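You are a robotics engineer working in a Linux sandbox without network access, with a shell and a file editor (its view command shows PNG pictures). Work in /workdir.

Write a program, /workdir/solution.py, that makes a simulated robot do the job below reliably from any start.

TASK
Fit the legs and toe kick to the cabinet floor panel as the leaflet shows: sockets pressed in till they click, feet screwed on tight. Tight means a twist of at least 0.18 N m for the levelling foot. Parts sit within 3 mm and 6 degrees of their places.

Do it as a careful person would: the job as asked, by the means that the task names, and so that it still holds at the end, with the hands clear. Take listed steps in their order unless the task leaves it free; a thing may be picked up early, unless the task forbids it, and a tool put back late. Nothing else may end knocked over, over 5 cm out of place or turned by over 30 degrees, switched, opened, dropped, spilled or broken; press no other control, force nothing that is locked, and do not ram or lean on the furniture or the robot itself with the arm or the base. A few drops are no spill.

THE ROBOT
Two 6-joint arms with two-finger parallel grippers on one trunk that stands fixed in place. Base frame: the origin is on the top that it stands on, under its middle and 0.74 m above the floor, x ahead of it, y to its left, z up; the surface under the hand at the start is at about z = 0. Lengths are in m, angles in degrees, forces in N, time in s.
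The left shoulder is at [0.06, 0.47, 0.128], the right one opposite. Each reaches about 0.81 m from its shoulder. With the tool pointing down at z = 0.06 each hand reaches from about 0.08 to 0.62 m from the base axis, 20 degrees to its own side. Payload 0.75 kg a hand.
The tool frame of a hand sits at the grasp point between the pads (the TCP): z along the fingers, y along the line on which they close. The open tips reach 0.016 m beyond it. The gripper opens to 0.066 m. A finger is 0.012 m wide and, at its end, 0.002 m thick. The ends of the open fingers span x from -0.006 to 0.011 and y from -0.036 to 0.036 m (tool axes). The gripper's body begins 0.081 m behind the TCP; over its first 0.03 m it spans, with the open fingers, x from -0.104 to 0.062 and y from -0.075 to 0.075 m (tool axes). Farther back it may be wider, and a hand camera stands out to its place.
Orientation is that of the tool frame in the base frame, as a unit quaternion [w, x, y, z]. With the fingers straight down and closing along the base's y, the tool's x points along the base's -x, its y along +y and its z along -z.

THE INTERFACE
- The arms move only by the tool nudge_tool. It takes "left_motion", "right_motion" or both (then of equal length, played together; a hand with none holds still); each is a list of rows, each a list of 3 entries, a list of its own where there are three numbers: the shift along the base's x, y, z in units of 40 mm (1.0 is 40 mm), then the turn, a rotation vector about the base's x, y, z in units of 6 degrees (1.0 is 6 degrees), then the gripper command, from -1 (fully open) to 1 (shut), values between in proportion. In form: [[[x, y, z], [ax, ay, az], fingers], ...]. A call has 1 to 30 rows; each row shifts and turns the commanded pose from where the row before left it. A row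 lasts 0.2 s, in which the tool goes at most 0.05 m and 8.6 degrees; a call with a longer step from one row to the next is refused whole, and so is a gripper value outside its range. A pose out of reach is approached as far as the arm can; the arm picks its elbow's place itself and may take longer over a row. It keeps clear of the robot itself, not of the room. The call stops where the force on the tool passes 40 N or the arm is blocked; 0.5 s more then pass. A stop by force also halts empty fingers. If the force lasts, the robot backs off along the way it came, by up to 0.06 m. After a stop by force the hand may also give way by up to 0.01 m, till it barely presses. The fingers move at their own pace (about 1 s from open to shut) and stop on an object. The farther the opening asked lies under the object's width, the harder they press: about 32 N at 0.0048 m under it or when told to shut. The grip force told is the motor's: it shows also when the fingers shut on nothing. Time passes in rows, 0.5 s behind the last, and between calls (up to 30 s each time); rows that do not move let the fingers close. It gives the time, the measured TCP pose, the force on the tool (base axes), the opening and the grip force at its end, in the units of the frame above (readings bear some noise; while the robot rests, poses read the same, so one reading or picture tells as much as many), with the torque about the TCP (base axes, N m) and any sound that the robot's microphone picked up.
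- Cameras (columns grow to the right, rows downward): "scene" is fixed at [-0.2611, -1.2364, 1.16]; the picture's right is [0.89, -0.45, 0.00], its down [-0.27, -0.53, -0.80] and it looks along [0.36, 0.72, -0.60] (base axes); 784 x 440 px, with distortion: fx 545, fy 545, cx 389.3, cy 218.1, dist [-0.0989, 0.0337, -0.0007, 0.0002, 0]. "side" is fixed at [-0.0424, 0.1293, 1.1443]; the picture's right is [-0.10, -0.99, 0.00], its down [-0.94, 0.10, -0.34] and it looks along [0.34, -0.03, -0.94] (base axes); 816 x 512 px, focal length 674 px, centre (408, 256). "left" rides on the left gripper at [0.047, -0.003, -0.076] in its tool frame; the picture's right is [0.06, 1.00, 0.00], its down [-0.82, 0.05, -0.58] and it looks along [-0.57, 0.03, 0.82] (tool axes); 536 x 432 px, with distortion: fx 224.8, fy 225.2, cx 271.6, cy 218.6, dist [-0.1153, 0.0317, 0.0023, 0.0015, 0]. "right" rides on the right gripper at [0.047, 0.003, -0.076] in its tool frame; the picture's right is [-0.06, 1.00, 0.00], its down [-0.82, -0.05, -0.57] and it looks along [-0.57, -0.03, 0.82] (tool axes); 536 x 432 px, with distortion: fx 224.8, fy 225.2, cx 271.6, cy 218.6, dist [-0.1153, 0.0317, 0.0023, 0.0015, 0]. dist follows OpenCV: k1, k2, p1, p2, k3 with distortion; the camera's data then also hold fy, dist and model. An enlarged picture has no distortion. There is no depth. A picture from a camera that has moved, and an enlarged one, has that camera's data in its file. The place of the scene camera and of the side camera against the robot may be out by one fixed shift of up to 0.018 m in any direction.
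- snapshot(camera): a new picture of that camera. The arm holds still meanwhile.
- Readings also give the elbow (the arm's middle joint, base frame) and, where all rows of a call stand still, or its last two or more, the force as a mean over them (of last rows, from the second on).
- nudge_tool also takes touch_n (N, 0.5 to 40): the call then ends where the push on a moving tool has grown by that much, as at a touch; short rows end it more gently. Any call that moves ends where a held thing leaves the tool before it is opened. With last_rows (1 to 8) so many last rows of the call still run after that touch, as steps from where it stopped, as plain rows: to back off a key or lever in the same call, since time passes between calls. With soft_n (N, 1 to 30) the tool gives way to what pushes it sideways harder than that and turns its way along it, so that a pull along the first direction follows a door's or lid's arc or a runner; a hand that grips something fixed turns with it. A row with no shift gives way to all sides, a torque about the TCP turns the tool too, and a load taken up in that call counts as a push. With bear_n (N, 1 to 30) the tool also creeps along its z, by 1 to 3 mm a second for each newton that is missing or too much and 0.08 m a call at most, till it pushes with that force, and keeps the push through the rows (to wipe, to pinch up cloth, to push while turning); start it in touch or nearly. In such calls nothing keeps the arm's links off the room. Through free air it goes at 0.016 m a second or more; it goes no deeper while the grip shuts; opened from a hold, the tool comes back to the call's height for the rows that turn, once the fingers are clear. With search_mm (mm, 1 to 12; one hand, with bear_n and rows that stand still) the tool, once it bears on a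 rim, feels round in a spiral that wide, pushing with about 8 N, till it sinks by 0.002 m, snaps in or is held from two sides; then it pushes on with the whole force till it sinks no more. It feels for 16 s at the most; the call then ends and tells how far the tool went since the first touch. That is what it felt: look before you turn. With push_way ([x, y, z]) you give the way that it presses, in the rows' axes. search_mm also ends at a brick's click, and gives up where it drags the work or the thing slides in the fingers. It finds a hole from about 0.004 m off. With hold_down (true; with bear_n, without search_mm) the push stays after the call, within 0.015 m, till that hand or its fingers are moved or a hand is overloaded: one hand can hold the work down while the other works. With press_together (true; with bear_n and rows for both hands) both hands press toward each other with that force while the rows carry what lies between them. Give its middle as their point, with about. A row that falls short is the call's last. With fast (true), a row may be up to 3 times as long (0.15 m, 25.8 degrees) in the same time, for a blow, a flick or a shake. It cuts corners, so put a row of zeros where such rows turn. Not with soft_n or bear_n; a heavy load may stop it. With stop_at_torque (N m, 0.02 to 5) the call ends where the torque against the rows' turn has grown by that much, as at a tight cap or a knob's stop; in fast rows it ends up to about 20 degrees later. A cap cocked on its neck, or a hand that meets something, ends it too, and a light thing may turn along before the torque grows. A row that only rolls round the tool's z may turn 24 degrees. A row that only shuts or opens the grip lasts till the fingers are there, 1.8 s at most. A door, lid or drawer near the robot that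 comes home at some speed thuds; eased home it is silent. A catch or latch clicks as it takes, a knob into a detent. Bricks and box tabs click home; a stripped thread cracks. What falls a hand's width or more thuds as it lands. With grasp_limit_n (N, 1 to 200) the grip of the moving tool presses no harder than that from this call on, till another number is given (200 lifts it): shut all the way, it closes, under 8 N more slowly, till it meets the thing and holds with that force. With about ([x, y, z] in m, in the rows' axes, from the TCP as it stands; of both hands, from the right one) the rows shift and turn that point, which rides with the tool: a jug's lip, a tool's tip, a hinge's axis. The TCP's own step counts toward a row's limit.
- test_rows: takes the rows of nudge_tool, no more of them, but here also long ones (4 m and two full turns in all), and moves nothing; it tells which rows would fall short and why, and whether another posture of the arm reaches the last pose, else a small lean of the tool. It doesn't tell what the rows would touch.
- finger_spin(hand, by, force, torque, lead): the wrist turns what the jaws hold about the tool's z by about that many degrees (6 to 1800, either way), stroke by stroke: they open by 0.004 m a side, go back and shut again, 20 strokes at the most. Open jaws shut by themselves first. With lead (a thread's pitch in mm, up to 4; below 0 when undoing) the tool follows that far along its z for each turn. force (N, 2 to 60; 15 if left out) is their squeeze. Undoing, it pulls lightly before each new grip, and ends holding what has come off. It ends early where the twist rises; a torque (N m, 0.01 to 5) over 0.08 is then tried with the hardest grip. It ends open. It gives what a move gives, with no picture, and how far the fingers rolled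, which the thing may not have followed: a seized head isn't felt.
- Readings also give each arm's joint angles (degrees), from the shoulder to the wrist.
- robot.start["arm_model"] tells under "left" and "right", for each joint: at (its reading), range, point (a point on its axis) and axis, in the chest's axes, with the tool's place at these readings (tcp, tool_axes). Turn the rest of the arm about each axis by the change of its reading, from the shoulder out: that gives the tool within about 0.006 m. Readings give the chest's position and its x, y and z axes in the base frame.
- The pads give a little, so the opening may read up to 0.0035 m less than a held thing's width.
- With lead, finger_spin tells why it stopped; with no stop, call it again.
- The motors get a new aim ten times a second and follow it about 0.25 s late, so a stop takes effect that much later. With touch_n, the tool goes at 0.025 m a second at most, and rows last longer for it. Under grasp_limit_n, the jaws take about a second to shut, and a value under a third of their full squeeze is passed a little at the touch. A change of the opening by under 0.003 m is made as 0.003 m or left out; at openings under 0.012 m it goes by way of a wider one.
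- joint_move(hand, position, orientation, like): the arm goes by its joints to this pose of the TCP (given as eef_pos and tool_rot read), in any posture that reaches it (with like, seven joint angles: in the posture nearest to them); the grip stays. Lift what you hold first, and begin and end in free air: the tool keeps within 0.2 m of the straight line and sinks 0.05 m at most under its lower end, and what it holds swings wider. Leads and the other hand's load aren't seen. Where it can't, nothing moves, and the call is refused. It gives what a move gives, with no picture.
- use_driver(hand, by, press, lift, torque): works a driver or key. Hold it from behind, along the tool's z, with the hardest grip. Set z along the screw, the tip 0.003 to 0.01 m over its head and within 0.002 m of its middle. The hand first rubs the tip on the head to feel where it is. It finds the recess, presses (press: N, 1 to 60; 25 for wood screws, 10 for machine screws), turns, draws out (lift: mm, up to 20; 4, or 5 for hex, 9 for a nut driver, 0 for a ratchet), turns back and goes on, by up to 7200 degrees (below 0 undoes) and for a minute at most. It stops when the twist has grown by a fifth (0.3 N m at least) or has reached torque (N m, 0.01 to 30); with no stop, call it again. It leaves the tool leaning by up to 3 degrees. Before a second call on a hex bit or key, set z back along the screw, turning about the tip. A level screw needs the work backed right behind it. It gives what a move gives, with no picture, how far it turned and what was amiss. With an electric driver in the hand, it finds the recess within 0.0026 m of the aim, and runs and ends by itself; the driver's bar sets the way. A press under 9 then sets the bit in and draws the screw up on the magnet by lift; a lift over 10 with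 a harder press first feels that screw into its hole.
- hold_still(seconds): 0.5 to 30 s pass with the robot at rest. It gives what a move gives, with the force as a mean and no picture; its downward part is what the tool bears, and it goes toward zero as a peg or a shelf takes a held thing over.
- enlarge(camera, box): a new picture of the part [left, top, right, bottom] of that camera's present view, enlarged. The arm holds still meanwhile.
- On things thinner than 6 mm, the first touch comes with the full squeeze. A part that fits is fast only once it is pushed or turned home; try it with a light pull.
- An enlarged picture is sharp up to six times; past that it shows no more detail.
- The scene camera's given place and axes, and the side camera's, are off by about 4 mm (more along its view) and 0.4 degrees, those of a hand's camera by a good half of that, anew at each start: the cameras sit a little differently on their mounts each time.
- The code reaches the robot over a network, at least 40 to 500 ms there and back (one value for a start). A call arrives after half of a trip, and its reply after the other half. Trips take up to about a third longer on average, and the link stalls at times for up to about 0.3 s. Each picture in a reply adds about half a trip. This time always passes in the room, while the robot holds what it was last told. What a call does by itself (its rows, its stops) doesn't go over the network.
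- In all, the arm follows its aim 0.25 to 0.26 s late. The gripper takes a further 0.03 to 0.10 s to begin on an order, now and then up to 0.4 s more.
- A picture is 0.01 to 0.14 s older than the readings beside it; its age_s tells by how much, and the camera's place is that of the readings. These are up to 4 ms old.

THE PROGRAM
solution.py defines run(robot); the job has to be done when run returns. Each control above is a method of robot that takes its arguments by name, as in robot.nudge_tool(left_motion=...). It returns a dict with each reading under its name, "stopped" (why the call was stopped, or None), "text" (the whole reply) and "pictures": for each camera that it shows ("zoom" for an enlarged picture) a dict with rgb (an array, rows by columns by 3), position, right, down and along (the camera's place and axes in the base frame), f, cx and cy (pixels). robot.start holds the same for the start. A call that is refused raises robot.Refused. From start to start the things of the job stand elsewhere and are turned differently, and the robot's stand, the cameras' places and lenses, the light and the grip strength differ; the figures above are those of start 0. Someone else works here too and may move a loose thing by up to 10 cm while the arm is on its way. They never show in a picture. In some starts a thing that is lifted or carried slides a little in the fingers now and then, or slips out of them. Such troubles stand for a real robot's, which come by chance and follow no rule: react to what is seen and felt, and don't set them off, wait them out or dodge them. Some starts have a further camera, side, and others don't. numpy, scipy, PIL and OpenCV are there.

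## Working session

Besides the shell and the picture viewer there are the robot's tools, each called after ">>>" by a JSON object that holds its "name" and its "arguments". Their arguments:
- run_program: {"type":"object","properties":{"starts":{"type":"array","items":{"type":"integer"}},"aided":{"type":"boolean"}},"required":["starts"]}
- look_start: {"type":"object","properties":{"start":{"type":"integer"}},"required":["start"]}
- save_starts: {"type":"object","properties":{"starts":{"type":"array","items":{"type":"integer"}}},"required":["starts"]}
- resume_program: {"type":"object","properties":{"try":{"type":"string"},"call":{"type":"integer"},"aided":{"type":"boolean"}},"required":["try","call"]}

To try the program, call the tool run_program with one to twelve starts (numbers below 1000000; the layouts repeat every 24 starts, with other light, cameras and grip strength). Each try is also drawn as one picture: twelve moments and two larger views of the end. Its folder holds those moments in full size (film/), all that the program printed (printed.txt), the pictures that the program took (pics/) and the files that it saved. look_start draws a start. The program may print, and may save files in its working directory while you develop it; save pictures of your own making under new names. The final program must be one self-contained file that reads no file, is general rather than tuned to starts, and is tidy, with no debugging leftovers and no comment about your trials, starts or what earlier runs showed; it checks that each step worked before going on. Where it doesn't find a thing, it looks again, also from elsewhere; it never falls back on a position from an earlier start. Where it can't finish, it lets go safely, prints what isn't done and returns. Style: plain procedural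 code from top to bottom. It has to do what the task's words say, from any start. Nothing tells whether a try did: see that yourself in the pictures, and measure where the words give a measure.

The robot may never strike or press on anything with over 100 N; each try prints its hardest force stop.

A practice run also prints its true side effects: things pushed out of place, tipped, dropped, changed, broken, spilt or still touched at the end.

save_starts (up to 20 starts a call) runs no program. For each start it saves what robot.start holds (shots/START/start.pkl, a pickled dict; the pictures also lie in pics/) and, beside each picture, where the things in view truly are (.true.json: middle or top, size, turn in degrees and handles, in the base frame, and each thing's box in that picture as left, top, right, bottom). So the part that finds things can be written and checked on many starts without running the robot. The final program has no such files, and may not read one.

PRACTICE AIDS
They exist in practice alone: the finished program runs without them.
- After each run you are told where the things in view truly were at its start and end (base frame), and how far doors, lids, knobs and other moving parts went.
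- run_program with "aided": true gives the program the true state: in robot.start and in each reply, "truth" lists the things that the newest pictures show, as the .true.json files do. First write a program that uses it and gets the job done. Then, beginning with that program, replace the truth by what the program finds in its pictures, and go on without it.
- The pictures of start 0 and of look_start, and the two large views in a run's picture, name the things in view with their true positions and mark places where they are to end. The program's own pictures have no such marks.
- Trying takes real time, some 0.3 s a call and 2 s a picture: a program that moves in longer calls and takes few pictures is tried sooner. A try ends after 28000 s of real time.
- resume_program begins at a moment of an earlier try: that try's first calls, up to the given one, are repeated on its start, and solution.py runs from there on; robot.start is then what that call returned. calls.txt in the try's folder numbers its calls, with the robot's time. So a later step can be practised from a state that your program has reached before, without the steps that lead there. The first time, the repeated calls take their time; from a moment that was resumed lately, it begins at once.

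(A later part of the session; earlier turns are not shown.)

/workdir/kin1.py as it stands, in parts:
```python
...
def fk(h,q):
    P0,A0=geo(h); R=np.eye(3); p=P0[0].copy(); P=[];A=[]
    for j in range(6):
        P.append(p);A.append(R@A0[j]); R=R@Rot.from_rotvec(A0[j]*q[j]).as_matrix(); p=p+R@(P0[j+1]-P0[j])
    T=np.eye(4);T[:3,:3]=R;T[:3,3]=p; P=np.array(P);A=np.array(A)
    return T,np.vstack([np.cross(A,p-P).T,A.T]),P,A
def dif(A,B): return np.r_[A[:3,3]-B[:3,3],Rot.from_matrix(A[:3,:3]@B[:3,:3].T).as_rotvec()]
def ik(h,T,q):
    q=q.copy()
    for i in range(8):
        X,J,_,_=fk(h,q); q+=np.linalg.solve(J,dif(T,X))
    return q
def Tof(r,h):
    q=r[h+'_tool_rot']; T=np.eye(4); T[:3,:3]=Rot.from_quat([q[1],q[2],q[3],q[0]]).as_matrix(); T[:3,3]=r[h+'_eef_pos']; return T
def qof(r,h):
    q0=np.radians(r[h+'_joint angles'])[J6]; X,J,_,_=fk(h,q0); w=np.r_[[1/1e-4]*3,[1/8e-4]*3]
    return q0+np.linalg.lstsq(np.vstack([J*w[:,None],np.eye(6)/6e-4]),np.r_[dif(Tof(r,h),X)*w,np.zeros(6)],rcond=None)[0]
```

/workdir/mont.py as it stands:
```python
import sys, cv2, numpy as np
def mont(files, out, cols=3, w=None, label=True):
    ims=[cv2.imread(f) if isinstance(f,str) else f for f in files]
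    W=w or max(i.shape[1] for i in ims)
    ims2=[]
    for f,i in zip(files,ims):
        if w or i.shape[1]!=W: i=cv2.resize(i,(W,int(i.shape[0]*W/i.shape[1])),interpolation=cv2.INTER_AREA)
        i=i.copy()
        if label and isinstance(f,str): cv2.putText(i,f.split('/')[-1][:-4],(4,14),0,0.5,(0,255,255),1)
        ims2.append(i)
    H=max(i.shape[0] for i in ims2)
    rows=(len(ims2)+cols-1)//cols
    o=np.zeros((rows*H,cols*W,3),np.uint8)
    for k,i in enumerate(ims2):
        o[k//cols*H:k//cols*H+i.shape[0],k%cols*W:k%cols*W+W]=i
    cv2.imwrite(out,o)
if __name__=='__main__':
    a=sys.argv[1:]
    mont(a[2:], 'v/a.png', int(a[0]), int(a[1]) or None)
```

```bash
cd /workdir; ls runs; cat > an3.py <<'E'
from kin1 import *
import pickle,glob,cv2
np.set_printoptions(suppress=True,linewidth=200,precision=2)
f=sorted(glob.glob('runs/*_start17/z.pkl'))[-1]
log,out,st=pickle.load(open(f,'rb'))
h='left'; qp=None
for seq,r in log[:36]:
    q=qof(r,h); T,J,P,A=fk(h,q); F=np.array(r[h+'_ft_force']); M=np.array(r[h+'_ft_torque'])
    tw=np.cross(A[:3],P[4]-P[:3])@F
    print(r['time'],'e',np.degrees(seq[h][-1]-q),'dq',np.degrees(q-qp) if qp is not None else '','tw',tw,A[3:]@M); qp=q
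for h,T,r in out:
    for g in ('left','right'): print(h,g,r['time'],np.degrees(ik(g,[o for o in out if o[0]==g][0][1],qof(r,g))-qof(r,g)),r[g+'_ft_force'])
E
python3 an3.py
```

```text
003_start12
004_start12
005_start15
005_start4
005_start7
007_start12
007_start17
007_start20
008_start17
008_start20
3.1 e [ 0.32 -0.19  0.21 -0.61 -0.28  0.21] dq  tw [ 0.45  2.28 -1.  ] [-0.03  0.08  0.07]
4.0 e [ 0.33 -0.11  0.02 -0.66 -0.16  0.25] dq [-0.01 -0.08  0.19  0.05 -0.11 -0.04] tw [ 0.21  1.66 -1.16] [-0.07  0.12  0.09]
5.0 e [ 0.33 -0.1   0.01 -0.66 -0.17  0.25] dq [-0.   -0.01  0.01 -0.    0.01 -0.  ] tw [ 0.63  1.71 -1.2 ] [-0.06  0.12  0.13]
5.9 e [ 0.35 -0.09  0.   -0.66 -0.18  0.22] dq [-0.02 -0.01  0.01  0.01  0.    0.03] tw [ 0.31  1.55 -1.06] [-0.01  0.12  0.06]
6.9 e [ 0.35 -0.08 -0.01 -0.66 -0.19  0.22] dq [-0.   -0.01  0.01 -0.    0.01 -0.  ] tw [ 0.55  1.52 -1.02] [-0.08  0.1   0.1 ]
7.8 e [ 0.06  0.97 -1.01 -0.47  0.11  0.24] dq [-0.36 -0.05 -0.3   0.12  0.43 -1.02] tw [0.74 0.32 1.76] [-0.05 -0.1   0.08]
8.8 e [ 0.13  1.19  0.03 -0.64 -0.25  0.31] dq [-0.22  0.06  0.65  0.71 -0.1  -0.92] tw [ 0.49 -0.92 -0.89] [-0.04  0.07  0.12]
9.8 e [ 0.14  1.09  0.06 -0.64 -0.34  0.31] dq [-0.01  0.09 -0.02 -0.01  0.09 -0.  ] tw [ 0.39 -0.8  -0.53] [ 0.05 -0.1   0.07]
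10.7 e [ 0.38  0.65 -0.27 -0.94 -0.32  0.7 ] dq [-0.    0.02  0.03 -0.    0.17 -0.  ] tw [ 0.53 -0.24  0.18] [-0.   -0.12  0.06]
11.7 e [ 0.7   0.6  -0.07 -0.62 -0.49  0.7 ] dq [ 0.   -0.   -0.02 -0.4   0.22  0.11] tw [-0.53 -0.37  0.33] [ 0.08 -0.09 -0.08]
12.6 e [ 0.7   0.58 -0.04 -0.62 -0.51  0.7 ] dq [-0.    0.02 -0.03  0.    0.02  0.  ] tw [-0.72 -0.35  0.56] [ 0.09 -0.14 -0.06]
13.6 e [ 0.73  0.36  0.2  -0.67 -0.44  0.65] dq [0.2  0.03 0.01 0.03 0.01 0.2 ] tw [-0.49  0.25 -0.68] [ 0.1  -0.02 -0.05]
14.5 e [-0.17  0.14  0.03 -0.3  -0.42  0.64] dq [-0.38 -0.03  0.05 -0.05 -0.1   1.59] tw [0.17 1.23 0.3 ] [-0.02 -0.13 -0.07]
15.5 e [-0.15  0.18  0.01 -0.31 -0.41  0.6 ] dq [-0.02 -0.04  0.02  0.01 -0.01  0.03] tw [0.15 1.04 0.38] [-0.02 -0.13 -0.08]
16.5 e [ 0.06 -0.05 -0.16 -0.58 -0.28  0.26] dq [ 0.02 -0.1  -0.01  0.41 -0.04 -0.  ] tw [ 0.03  2.11 -0.2 ] [-0.11  0.04 -0.06]
17.5 e [ 0.02 -0.14 -0.37 -0.58 -0.25  0.01] dq [-0.1  -0.64 -0.01 -0.35 -0.08 -0.55] tw [0.47 1.75 0.28] [0.05 0.1  0.05]
18.5 e [ 0.03 -0.14 -0.32 -0.56 -0.26  0.08] dq [-0.01  0.   -0.05 -0.02  0.01 -0.07] tw [0.34 2.14 1.03] [ 0.02 -0.03  0.13]
19.6 e [ 0.83 -0.11 -0.59 -0.8  -0.22  0.48] dq [ 0.85 -1.33 -0.65  0.36  0.74 -1.68] tw [-0.19  2.16  1.28] [ 0.05 -0.05  0.03]
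20.6 e [ 0.95  0.28 -0.69 -1.05 -0.23  0.72] dq [ 0.1  -0.03 -0.02  0.   -0.12 -0.  ] tw [-0.46  1.24  1.21] [0.05 0.11 0.03]
21.5 e [ 0.95  0.29 -0.66 -1.06 -0.1   0.73] dq [ 0.   -0.   -0.03  0.   -0.12 -0.  ] tw [-0.25  0.96  0.38] [0.05 0.16 0.  ]
22.4 e [ 0.77  0.92 -0.69 -0.63 -0.13  0.8 ] dq [ 0.41  1.11 -1.27  0.74  0.03  0.88] tw [-0.23 -0.93  1.28] [-0.08 -0.11 -0.09]
23.4 e [ 0.1   0.02 -0.3  -0.61 -0.46  0.72] dq [-0.41  0.11 -0.14  0.75 -1.07  1.71] tw [0.13 0.75 0.35] [-0.08  0.08 -0.1 ]
24.4 e [ 0.11  0.03 -0.28 -0.6  -0.46  0.72] dq [-0.01 -0.01 -0.02 -0.    0.   -0.  ] tw [0.12 1.02 0.69] [-0.06  0.1  -0.09]
25.3 e [ 0.42  0.55  0.32 -0.21 -0.37 -0.32] dq [-0.01 -0.02  0.32  0.51 -0.89 -0.19] tw [-0.2  -0.35 -0.98] [-0.05  0.16  0.1 ]
26.3 e [-0.08  0.34 -0.27 -0.42 -0.22  0.04] dq [-0.29 -0.01  0.11  0.2   1.44 -1.4 ] tw [0.36 0.09 0.46] [-0.05 -0.12  0.09]
27.2 e [-0.04  0.35 -0.25 -0.42 -0.29  0.12] dq [-0.05 -0.01 -0.01 -0.01  0.07 -0.08] tw [0.55 0.04 0.84] [-0.05 -0.09  0.1 ]
28.3 e [ 0.22 -0.42  0.4  -0.55 -0.5   0.61] dq [-1.13 -0.56  0.65  1.13 -1.44  0.67] tw [ 0.39  1.64 -1.19] [-0.07  0.13 -0.07]
29.3 e [ 0.17  0.09  0.09 -0.83 -0.03  0.39] dq [ 0.   -0.13  0.23 -0.37 -0.08  0.11] tw [ 0.43  0.93 -0.68] [ 0.06 -0.12 -0.06]
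30.2 e [ 0.2   0.09  0.08 -0.83 -0.03  0.36] dq [-0.03  0.    0.01  0.   -0.    0.03] tw [ 0.48  1.17 -0.19] [ 0.04 -0.1  -0.06]
31.2 e [ 0.2   0.81 -0.09 -0.66 -0.15  0.19] dq [-0.12  0.24 -0.01 -0.44  0.59 -0.13] tw [ 0.36 -1.39 -0.14] [ 0.07 -0.04  0.1 ]
32.1 e [ 0.81  0.85  0.23 -0.94 -0.21  0.35] dq [-0.06  0.3   0.06 -0.37  0.14 -0.08] tw [-0.3  -1.09 -0.65] [ 0.07 -0.11  0.05]
33.1 e [ 0.81  0.65  0.23 -0.94 -0.2   0.35] dq [ 0.    0.2   0.   -0.   -0.01 -0.  ] tw [ 0.1  -1.31 -0.48] [ 0.07 -0.12  0.1 ]
34.0 e [ 0.82  0.67 -0.14 -0.87 -0.52  0.73] dq [ 0.36 -0.02 -0.01 -0.43  0.22 -0.03] tw [ 0.18 -1.24  0.94] [ 0.11 -0.15 -0.07]
35.0 e [ 0.17 -0.45 -0.5  -0.78  0.05  0.45] dq [-0.01  0.03 -0.58 -1.05  0.49  0.19] tw [0.35 1.99 1.34] [ 0.09 -0.07 -0.07]
35.9 e [ 0.17 -0.32 -0.45 -0.75 -0.12  0.45] dq [-0.01 -0.13 -0.05 -0.03  0.18  0.  ] tw [0.14 2.66 1.48] [ 0.09 -0.15 -0.04]
36.9 e [ 0.23  0.04 -0.39 -0.68 -0.2   0.53] dq [-0.04 -0.04 -0.02 -0.39 -0.32  0.14] tw [0.12 0.85 0.29] [ 0.04  0.13 -0.07]
left left 109.2 [ 0.37 -0.34 -0.45 -0.2  -0.13  0.16] [-1.7, 0.6, 1.9]
left right 109.2 [-1.09 -0.66 -0.49 -1.51 -0.47  0.96] [-2.8, -2.6, -0.4]
right left 110.2 [ 0.34 -0.33 -0.49 -0.09 -0.1   0.14] [-2.3, 2.5, -0.6]
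right right 110.2 [-0.27 -0.67 -0.41 -0.23 -0.09  0.28] [-1.1, -0.4, 0.6]
None left 113.0 [ 0.31 -0.37 -0.48 -0.1  -0.1   0.13] [-2.2, 2.2, 0.2]
None right 113.0 [-0.25 -0.65 -0.48 -0.22  0.    0.29] [-0.4, 0.6, 0.7]
```

```bash
cd /workdir; cat > plot.py <<'E'
import cv2,numpy as np
def scat(x,y,xr,yr,title='',S=(260,220),col=None):
    im=np.full((S[1],S[0],3),255,np.uint8)
    f=lambda a,b:(int((a-xr[0])/(xr[1]-xr[0])*S[0]),int((yr[1]-b)/(yr[1]-yr[0])*S[1]))
    for g in np.arange(-5,5.1,.5):
        c=(120,120,120) if g==0 else (225,225,225)
        cv2.line(im,f(g,yr[0]),f(g,yr[1]),c); cv2.line(im,f(xr[0],g),f(xr[1],g),c)
    for i,(a,b) in enumerate(zip(x,y)): cv2.circle(im,f(a,b),2,(200,0,0) if col is None or col[i] else (0,0,220),-1)
    cv2.putText(im,title,(3,12),0,.4,(0,0,0)); cv2.rectangle(im,(0,0),(S[0]-1,S[1]-1),(0,0,0)); return im
E
cat > an3.py <<'E'
from kin1 import *
from plot import *
import pickle,glob,cv2
rows=[]
for s in (17,20):
  log,out,st=pickle.load(open(f'runs/008_start{s}/z.pkl','rb'))
  for h in ('left','right'):
    Q=np.degrees([qof(r,h) for _,r in log]); C=np.degrees([q[h][-1] for q,_ in log]); mv=np.abs(np.diff(C,axis=0)).sum(1)>0
    rows.append(np.hstack([scat((C[1:]-Q[:-1])[:,j],(C[1:]-Q[1:])[:,j],(-2.5,2.5),(-1.5,1.5),f'{s} {h} {j}',col=mv) for j in range(6)]))
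cv2.imwrite('v/a.png',np.vstack(rows))
E
python3 an3.py
```

```text
(no output)
```

View /workdir/v/a.png

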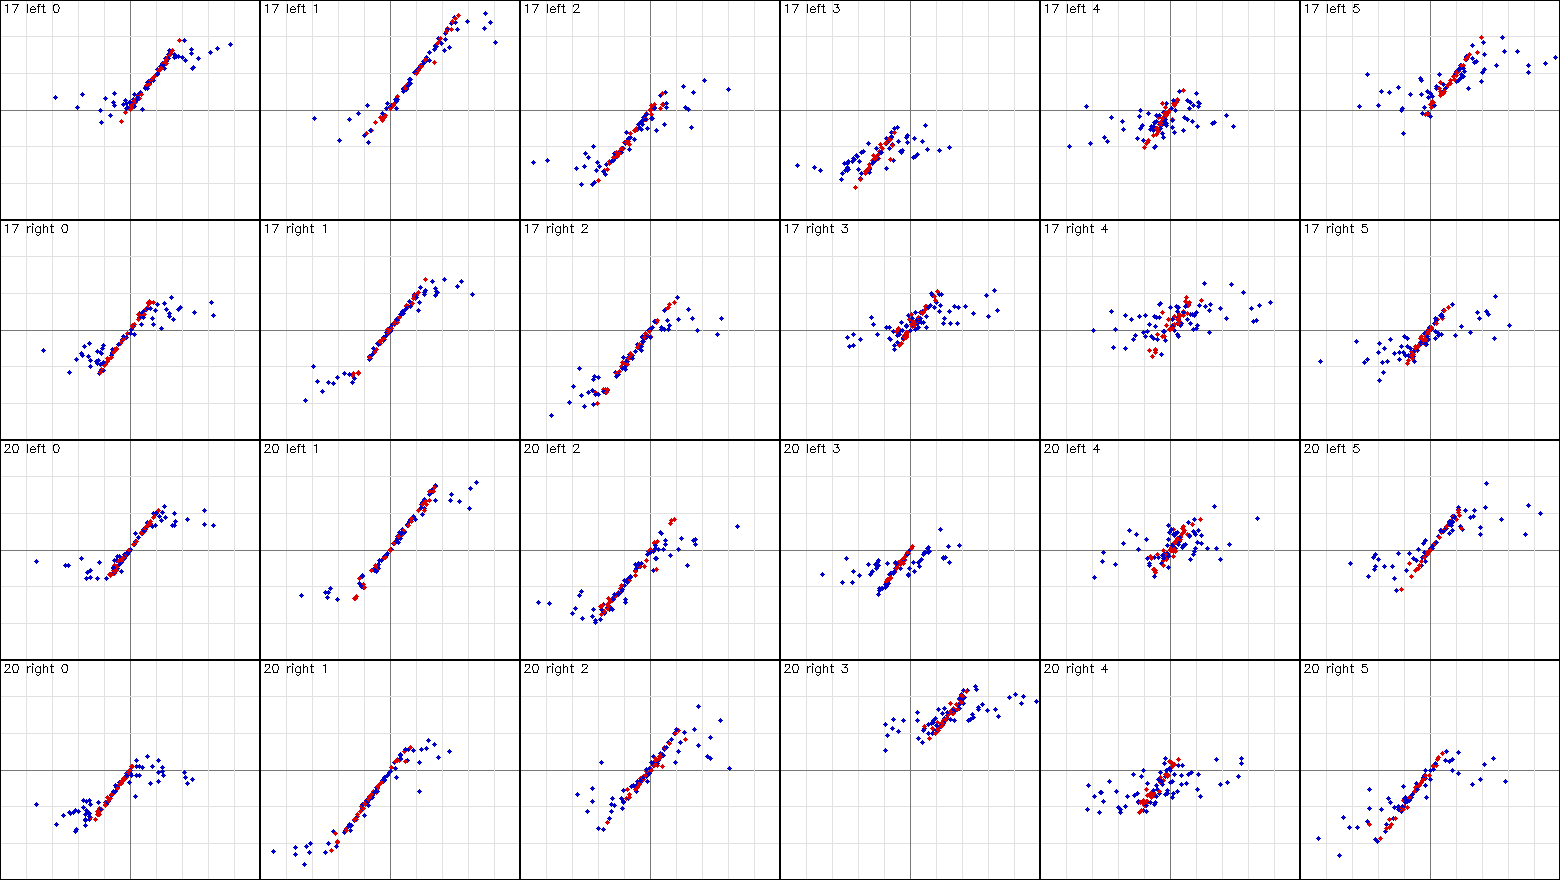

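```bash
cd /workdir; cat > an4.py <<'E'
from kin1 import *
from plot import *
import pickle,glob,cv2
np.set_printoptions(suppress=True,linewidth=200,precision=3)
rows=[]
for s in (17,20):
  log,out,st=pickle.load(open(f'runs/008_start{s}/z.pkl','rb'))
  for h in ('left','right'):
    Q=np.degrees([qof(r,h) for _,r in log])
    for dec in (9,3,2):
        cmd=Tof(st,h); act=cmd.copy(); C=[]
        for seq,r in log:
            for q in seq[h]:
                T=fk(h,q)[0]; d=dif(T,cmd); cmd=T
                act[:3,3]+=np.round(d[:3]/.04,dec)*.04; act[:3,:3]=Rot.from_rotvec(np.radians(np.round(np.degrees(d[3:])/6,dec)*6)).as_matrix()@act[:3,:3]
            C.append(np.degrees(ik(h,act,q)))
        C=np.array(C); o=[];o2=[];pl=[]
        for j in range(6):
            dq=np.diff(Q[:,j])[1:]; e=(C-Q)[2:,j]; m=np.abs(dq)>.2
            A=np.c_[np.ones(m.sum()),np.sign(dq[m]),dq[m]]; w=np.linalg.lstsq(A,e[m],rcond=None)[0]; o.append((e[m]-A@w).std()); o2.append(w)
            pl.append(scat(np.where(m)[0]/110*4-2,e[m]-A@w,(-2.1,2.1),(-.6,.6),col=dq[m]>0,S=(260,150)))
        print(s,h,dec,np.array(o))
        if dec==9: print(np.array(o2).T); rows.append(np.hstack(pl))
cv2.imwrite('v/a.png',np.vstack(rows))
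E
python3 an4.py
```

```text
17 left 9 [0.18  0.166 0.195 0.122 0.191 0.164]
[[ 0.376  0.466 -0.338 -0.623 -0.163  0.435]
 [ 0.283  0.584  0.364  0.078  0.028  0.196]
 [ 0.027  0.021  0.02   0.034  0.025 -0.003]]
17 left 3 [0.181 0.162 0.197 0.122 0.189 0.167]
17 left 2 [0.185 0.211 0.259 0.131 0.248 0.169]
17 right 9 [0.105 0.126 0.147 0.119 0.173 0.159]
[[-0.048 -0.092 -0.367  0.1    0.149 -0.131]
 [ 0.293  0.613  0.48   0.059  0.025  0.157]
 [-0.012  0.017 -0.055  0.12   0.056  0.053]]
17 right 3 [0.106 0.127 0.148 0.118 0.175 0.159]
17 right 2 [0.107 0.204 0.158 0.133 0.227 0.169]
20 left 9 [0.074 0.087 0.198 0.12  0.197 0.133]
[[ 0.068  0.063 -0.387 -0.171  0.07   0.128]
 [ 0.404  0.681  0.242  0.027 -0.     0.221]
 [-0.11  -0.025  0.165  0.099  0.06   0.067]]
20 left 3 [0.074 0.083 0.196 0.119 0.197 0.137]
20 left 2 [0.1   0.136 0.267 0.138 0.237 0.151]
20 right 9 [0.112 0.171 0.18  0.109 0.174 0.221]
[[-0.311 -0.462 -0.02   0.707 -0.238 -0.324]
 [ 0.312  0.648  0.438  0.029 -0.011  0.28 ]
 [-0.108 -0.053 -0.207  0.139  0.13   0.037]]
20 right 3 [0.115 0.173 0.179 0.109 0.173 0.224]
20 right 2 [0.129 0.24  0.2   0.12  0.189 0.231]
```

View /workdir/v/a.png

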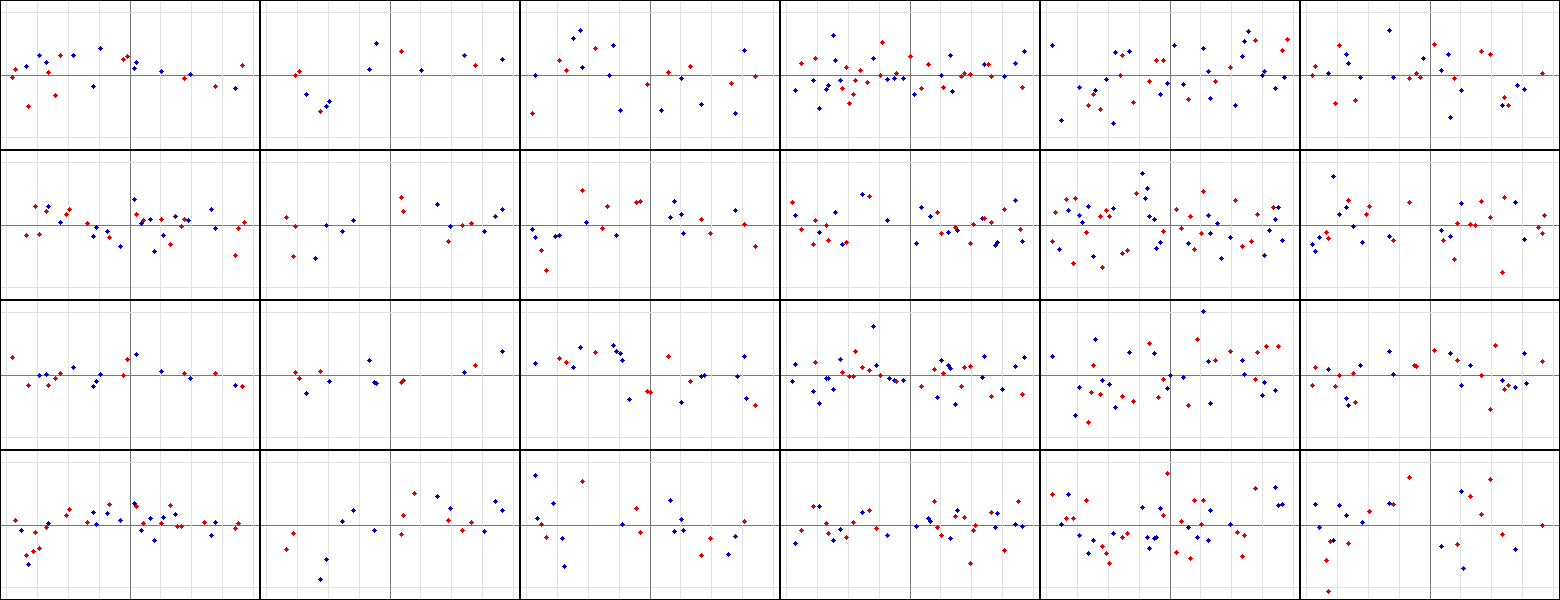

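```bash
cd /workdir; cat > an4.py <<'E'
from kin1 import *
import pickle,glob,cv2
np.set_printoptions(suppress=True,linewidth=200,precision=2)
XX=[];YY=[];ZZ=[]
for s in (17,20):
  log,out,st=pickle.load(open(f'runs/008_start{s}/z.pkl','rb'))
  for h in ('left','right'):
    Q=np.degrees([qof(r,h) for _,r in log]); C=np.degrees([q[h][-1] for q,_ in log]); E=C-Q; E-=E[4:].mean(0)
    XX.append(np.c_[np.diff(C,axis=0)[4:],E[4:-1]]); YY.append(np.diff(Q,axis=0)[4:]); ZZ.append(E[5:])
X=np.vstack(XX);Y=np.vstack(YY);Z=np.vstack(ZZ)
mv=np.abs(X[:,:6]).sum(1)>0
for j in range(6):
    m=(np.abs(Y[:,j])>.15)&mv
    A=np.c_[X[m],np.sign(Y[m,j])]; w=np.linalg.lstsq(A,Z[m,j],rcond=None)[0]; print(j,m.sum(),w,(Z[m,j]-A@w).std().round(3))
for j in (3,4):
    m=mv
    A=np.c_[X[m],Y[m][:,[k for k in range(6) if k!=j]]]; w=np.linalg.lstsq(A,Z[m,j],rcond=None)[0]; print(j,m.sum(),w,(Z[m,j]-A@w).std().round(3))
print(np.corrcoef(Z[mv].T)); print(Y[~mv].std(0))
print(np.corrcoef(Y[~mv].T,X[~mv][:,6:].T)[:6,6:])
E
python3 an4.py
```

```text
0 126 [ 0.11  0.03 -0.01 -0.02 -0.02  0.02  0.03  0.   -0.02 -0.11 -0.14  0.02  0.2 ] 0.115
1 69 [ 0.01  0.27  0.02 -0.03  0.09  0.01  0.    0.36 -0.07  0.07  0.09 -0.05  0.27] 0.112
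2 98 [ 0.01 -0.03  0.18 -0.02 -0.07  0.06  0.   -0.06  0.15  0.1  -0.14  0.12  0.18] 0.165
3 155 [ 0.   -0.02  0.    0.2  -0.01  0.   -0.03  0.03  0.04  0.21  0.04  0.05 -0.02] 0.104
4 181 [-0.02  0.02  0.03 -0.01  0.24 -0.04  0.05  0.06  0.    0.03  0.29  0.   -0.1 ] 0.151
5 127 [-0.02  0.02 -0.02 -0.05  0.02  0.2  -0.02 -0.02 -0.04 -0.26  0.1   0.11  0.08] 0.151
3 280 [-0.08 -0.01  0.    0.21 -0.02 -0.15 -0.08  0.02  0.03  0.15  0.04 -0.12  0.12 -0.03  0.    0.02  0.21] 0.124
4 280 [ 0.05  0.06 -0.14 -0.04  0.15 -0.06  0.09  0.05 -0.13 -0.06  0.2  -0.02 -0.1  -0.13  0.32  0.03  0.05] 0.144
[[ 1.   -0.12  0.04 -0.15  0.05  0.08]
 [-0.12  1.   -0.2  -0.    0.16 -0.04]
 [ 0.04 -0.2   1.    0.04 -0.22  0.14]
 [-0.15 -0.    0.04  1.   -0.01 -0.14]
 [ 0.05  0.16 -0.22 -0.01  1.   -0.15]
 [ 0.08 -0.04  0.14 -0.14 -0.15  1.  ]]
[0.02 0.05 0.07 0.06 0.08 0.06]
[[ 0.56  0.17 -0.03  0.08  0.14 -0.06]
 [ 0.03  0.62 -0.06 -0.06  0.   -0.07]
 [-0.13 -0.09  0.61  0.19  0.15  0.2 ]
 [-0.05 -0.16  0.06  0.47 -0.16  0.11]
 [ 0.06  0.05  0.   -0.1   0.41 -0.12]
 [ 0.03  0.03  0.06  0.05 -0.13  0.45]]
```

```bash
cd /workdir; cat kin1.py > solution.py; cat >> solution.py <<'E'
import pickle
def run(robot):
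    h='left'; cmd=Tof(robot.start,h); out=[]
    def go(T,g=-1):
        nonlocal cmd
        d=dif(T,cmd); n=int(max(1,np.ceil(max(np.linalg.norm(d[:3])/.04,np.degrees(np.linalg.norm(d[3:]))/8))))
        cmd=T
        return robot.nudge_tool(left_motion=[[list(d[:3]/n/.04),list(np.degrees(d[3:])/n/6),g]]*n+[[[0,0,0],[0,0,0],g]]*3)
    c=robot.start['pictures']['side']
    P=np.array([.38,.1,.25]); v=P-c['position']; v/=np.linalg.norm(v)
    z=np.array([.32,-.37,0.]); z-=v*(z@v); z/=np.linalg.norm(z)
    x=v; y=np.cross(z,x)
    T=np.eye(4); T[:3,:3]=np.array([x,y,z]).T; T[:3,3]=P
    for a,g in ((0,-1),(90,-1),(180,-1),(180,0.),(270-360+180,0.)):
        U=T.copy(); U[:3,:3]=T[:3,:3]@Rot.from_euler('z',a-90 if a==180 and 0 else (a if a<=90 else a-270),degrees=True).as_matrix()
        r=go(U,g); M=Tof(r,h); q=np.array([c['right'],c['down'],c['along']])@(M[:3,3]-.08*M[:3,2]-c['position']); u=q[:2]/q[2]*c['f']+[c['cx'],c['cy']]; s=c['f']*.14/q[2]
        out.append((M,robot.enlarge(camera='side',box=[u[0]-s,u[1]-s,u[0]+s,u[1]+s])['pictures']['zoom'],robot.enlarge(camera='left',box=[0,0,536,432])['pictures']['zoom'],r[h+'_finger_gap']))
    pickle.dump(out,open('z.pkl','wb'))
E
cat > truth.py <<'E'
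import json,glob,numpy as np
def things(i):
    th={}
    for f in glob.glob(f'/workdir/shots/{i}/pics/*.true.json'):
        for t in json.load(open(f))['things']: th[(t['name'],tuple(t['centre']))]=t
    return list(th.values())
E
python3 - <<'E'
from truth import *
S=np.array([[.06,.47],[.06,-.47]])
for i in range(24):
    T=things(i); p=[t for t in T if 'panel' in t['name']][0]; a=np.radians(p['yaw']); R=np.array([[np.cos(a),-np.sin(a)],[np.sin(a),np.cos(a)]])
    f=lambda x:tuple(np.round(np.linalg.norm(S-(R@x+p['centre'][:2]),axis=1)*1000).astype(int).tolist())
    d=[np.linalg.norm(S-t['centre'][:2],axis=1).min() for t in T if t is not p]
    print(i,p['yaw'],[f([x,y]) for x in(-.125,.125) for y in(-.098,.012)],'board',f([0,.066]),'parts',round(min(d),3),round(max(d),3))
for a,b in ((0,24),(1,49),(2,74)):
    print(sorted((t['name'],t['centre']) for t in things(a))==sorted((t['name'],t['centre']) for t in things(b)))
E
```

```text
0 -89.0 [(305, 748), (387, 788), (518, 515), (570, 571)] board (509, 704) parts 0.207 0.478
1 -90.0 [(267, 767), (351, 800), (481, 527), (532, 575)] board (471, 710) parts 0.168 0.584
2 -178.0 [(579, 629), (668, 548), (465, 510), (572, 406)] board (659, 423) parts 0.163 0.593
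3 -90.0 [(417, 594), (476, 636), (651, 364), (690, 430)] board (609, 560) parts 0.187 0.567
4 -3.0 [(609, 355), (503, 463), (708, 481), (619, 565)] board (503, 551) parts 0.197 0.637
5 -90.0 [(378, 647), (445, 689), (606, 416), (650, 478)] board (575, 610) parts 0.156 0.497
6 92.0 [(689, 536), (637, 460), (495, 727), (420, 672)] board (501, 536) parts 0.161 0.54
7 -90.0 [(305, 718), (381, 754), (527, 481), (575, 532)] board (507, 667) parts 0.181 0.61
8 -91.0 [(337, 680), (408, 715), (562, 442), (608, 495)] board (536, 629) parts 0.227 0.574
9 -90.0 [(435, 575), (491, 618), (670, 347), (708, 415)] board (625, 544) parts 0.142 0.545
10 180.0 [(480, 716), (560, 623), (338, 629), (443, 521)] board (537, 512) parts 0.159 0.506
11 -90.0 [(305, 718), (381, 754), (527, 481), (575, 532)] board (507, 667) parts 0.203 0.632
12 -89.0 [(371, 675), (444, 720), (594, 448), (641, 513)] board (571, 644) parts 0.21 0.531
13 -89.0 [(395, 637), (460, 683), (623, 411), (667, 478)] board (591, 608) parts 0.138 0.591
14 0.0 [(514, 440), (406, 548), (606, 544), (518, 635)] board (401, 631) parts 0.171 0.504
15 -91.0 [(371, 640), (437, 678), (601, 404), (644, 461)] board (567, 594) parts 0.19 0.609
16 -90.0 [(250, 762), (330, 792), (471, 520), (518, 563)] board (453, 699) parts 0.182 0.56
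17 -90.0 [(414, 582), (468, 622), (651, 349), (687, 412)] board (602, 543) parts 0.153 0.566
18 -90.0 [(275, 744), (354, 777), (496, 504), (544, 551)] board (478, 686) parts 0.181 0.533
19 -91.0 [(294, 756), (379, 790), (503, 517), (558, 567)] board (499, 702) parts 0.216 0.594
20 -91.0 [(349, 671), (419, 707), (574, 434), (620, 489)] board (547, 623) parts 0.206 0.635
21 166.0 [(621, 619), (690, 523), (441, 553), (535, 444)] board (647, 418) parts 0.171 0.6
22 88.0 [(656, 528), (600, 464), (473, 736), (391, 692)] board (464, 556) parts 0.152 0.557
23 -98.0 [(363, 704), (451, 734), (561, 462), (622, 506)] board (569, 642) parts 0.174 0.56
False
True
False
```

>>> {"name": "run_program", "arguments": {"starts": [12]}}

```text
start 12: the program ran to its end; ended at 17 s after 15 calls; force stops 0; side effects: none; picture: runs/009_start12/film.png
truly, at the start (base frame, m): cabinet floor panel middle [0.378, 0.046, 0.009], turned -89.0 degrees; square leg middle [0.119, -0.212, 0.044], turned -106.0 degrees; square leg middle [0.437, -0.233, 0.044], turned -72.0 degrees; square leg middle [0.18, -0.051, 0.044], turned 76.0 degrees; square leg middle [0.397, -0.179, 0.044], turned 0.0 degrees; toe kick clip middle [0.121, 0.148, 0.015], turned 148.0 degrees; toe kick clip middle [0.533, 0.318, 0.015], turned -27.0 degrees; toe kick board middle [0.38, 0.47, 0.056], turned 0.0 degrees; leg socket middle [0.054, 0.254, 0.018], turned -173.0 degrees; levelling foot middle [0.378, -0.378, 0.018], turned 25.0 degrees; leg socket middle [0.231, 0.279, 0.018], turned -86.0 degrees; levelling foot middle [0.204, -0.317, 0.018], turned -162.0 degrees; leg socket middle [0.373, 0.361, 0.018], turned 110.0 degrees; levelling foot middle [0.284, -0.195, 0.018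], turned -101.0 degrees; leg socket middle [0.324, 0.577, 0.018], turned 115.0 degrees; levelling foot middle [0.579, -0.357, 0.018], turned -176.0 degrees
truly, at the end (base frame, m): cabinet floor panel middle [0.378, 0.046, 0.009], turned -89.0 degrees; square leg middle [0.119, -0.212, 0.044], turned -106.0 degrees; square leg middle [0.437, -0.233, 0.044], turned -72.0 degrees; square leg middle [0.18, -0.051, 0.044], turned 76.0 degrees; square leg middle [0.397, -0.179, 0.044], turned 0.0 degrees; toe kick clip middle [0.121, 0.148, 0.015], turned 148.0 degrees; toe kick clip middle [0.533, 0.318, 0.015], turned -27.0 degrees; toe kick board middle [0.38, 0.47, 0.056], turned 0.0 degrees; leg socket middle [0.054, 0.254, 0.018], turned -173.0 degrees; levelling foot middle [0.378, -0.378, 0.018], turned 25.0 degrees; leg socket middle [0.231, 0.279, 0.018], turned -86.0 degrees; levelling foot middle [0.204, -0.317, 0.018], turned -162.0 degrees; leg socket middle [0.373, 0.361, 0.018], turned 110.0 degrees; levelling foot middle [0.284, -0.195, 0.018], turned -101.0 degrees; leg socket middle [0.324, 0.577, 0.018], turned 115.0 degrees; levelling foot middle [0.579, -0.357, 0.018], turned -176.0 degrees
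```

```bash
cd /workdir; cat > an5.py <<'E'
import pickle,glob,cv2,numpy as np
from mont import mont
out=pickle.load(open(sorted(glob.glob('runs/*_start12/z.pkl'))[-1],'rb')); L=[]
for k,(M,z,w,gap) in enumerate(out):
    R=np.array([z['right'],z['down'],z['along']]); v=M[:3,:3].T@(M[:3,3]-z['position']); ax=1 if abs(v[0])>abs(v[1]) else 0
    a,b=np.meshgrid(np.arange(-130,130,.5),np.arange(-220,30,.5)); P=np.zeros(a.shape+(3,)); P[...,ax]=a/1000;P[...,2]=b/1000
    q=((P@M[:3,:3].T+M[:3,3])-z['position'])@R.T; u=(q[...,:2]/q[...,2:]*z['f']+[z['cx'],z['cy']]).astype(np.float32)
    im=cv2.remap(z['rgb'][:,:,::-1],u[...,0],u[...,1],cv2.INTER_CUBIC); im=(255*(im/255.)**.6).astype(np.uint8)
    for g in range(-120,130,20): cv2.line(im,((g+130)*2,0),((g+130)*2,500),(0,255,255) if g==0 else (255,120,0)); cv2.putText(im,str(g),((g+130)*2,495),0,.35,(0,0,0))
    for g in range(-200,30,20): cv2.line(im,(0,(g+220)*2),(520,(g+220)*2),(0,255,255) if g==0 else (255,120,0)); cv2.putText(im,str(g),(0,(g+220)*2),0,.35,(0,0,0))
    cv2.putText(im,'xy'[ax]+f' gap {gap} {v.round(2)}',(40,14),0,.5,(0,0,255)); L.append(im)
mont(L,'v/a.png',3)
E
python3 an5.py
```

```text
(no output)
```

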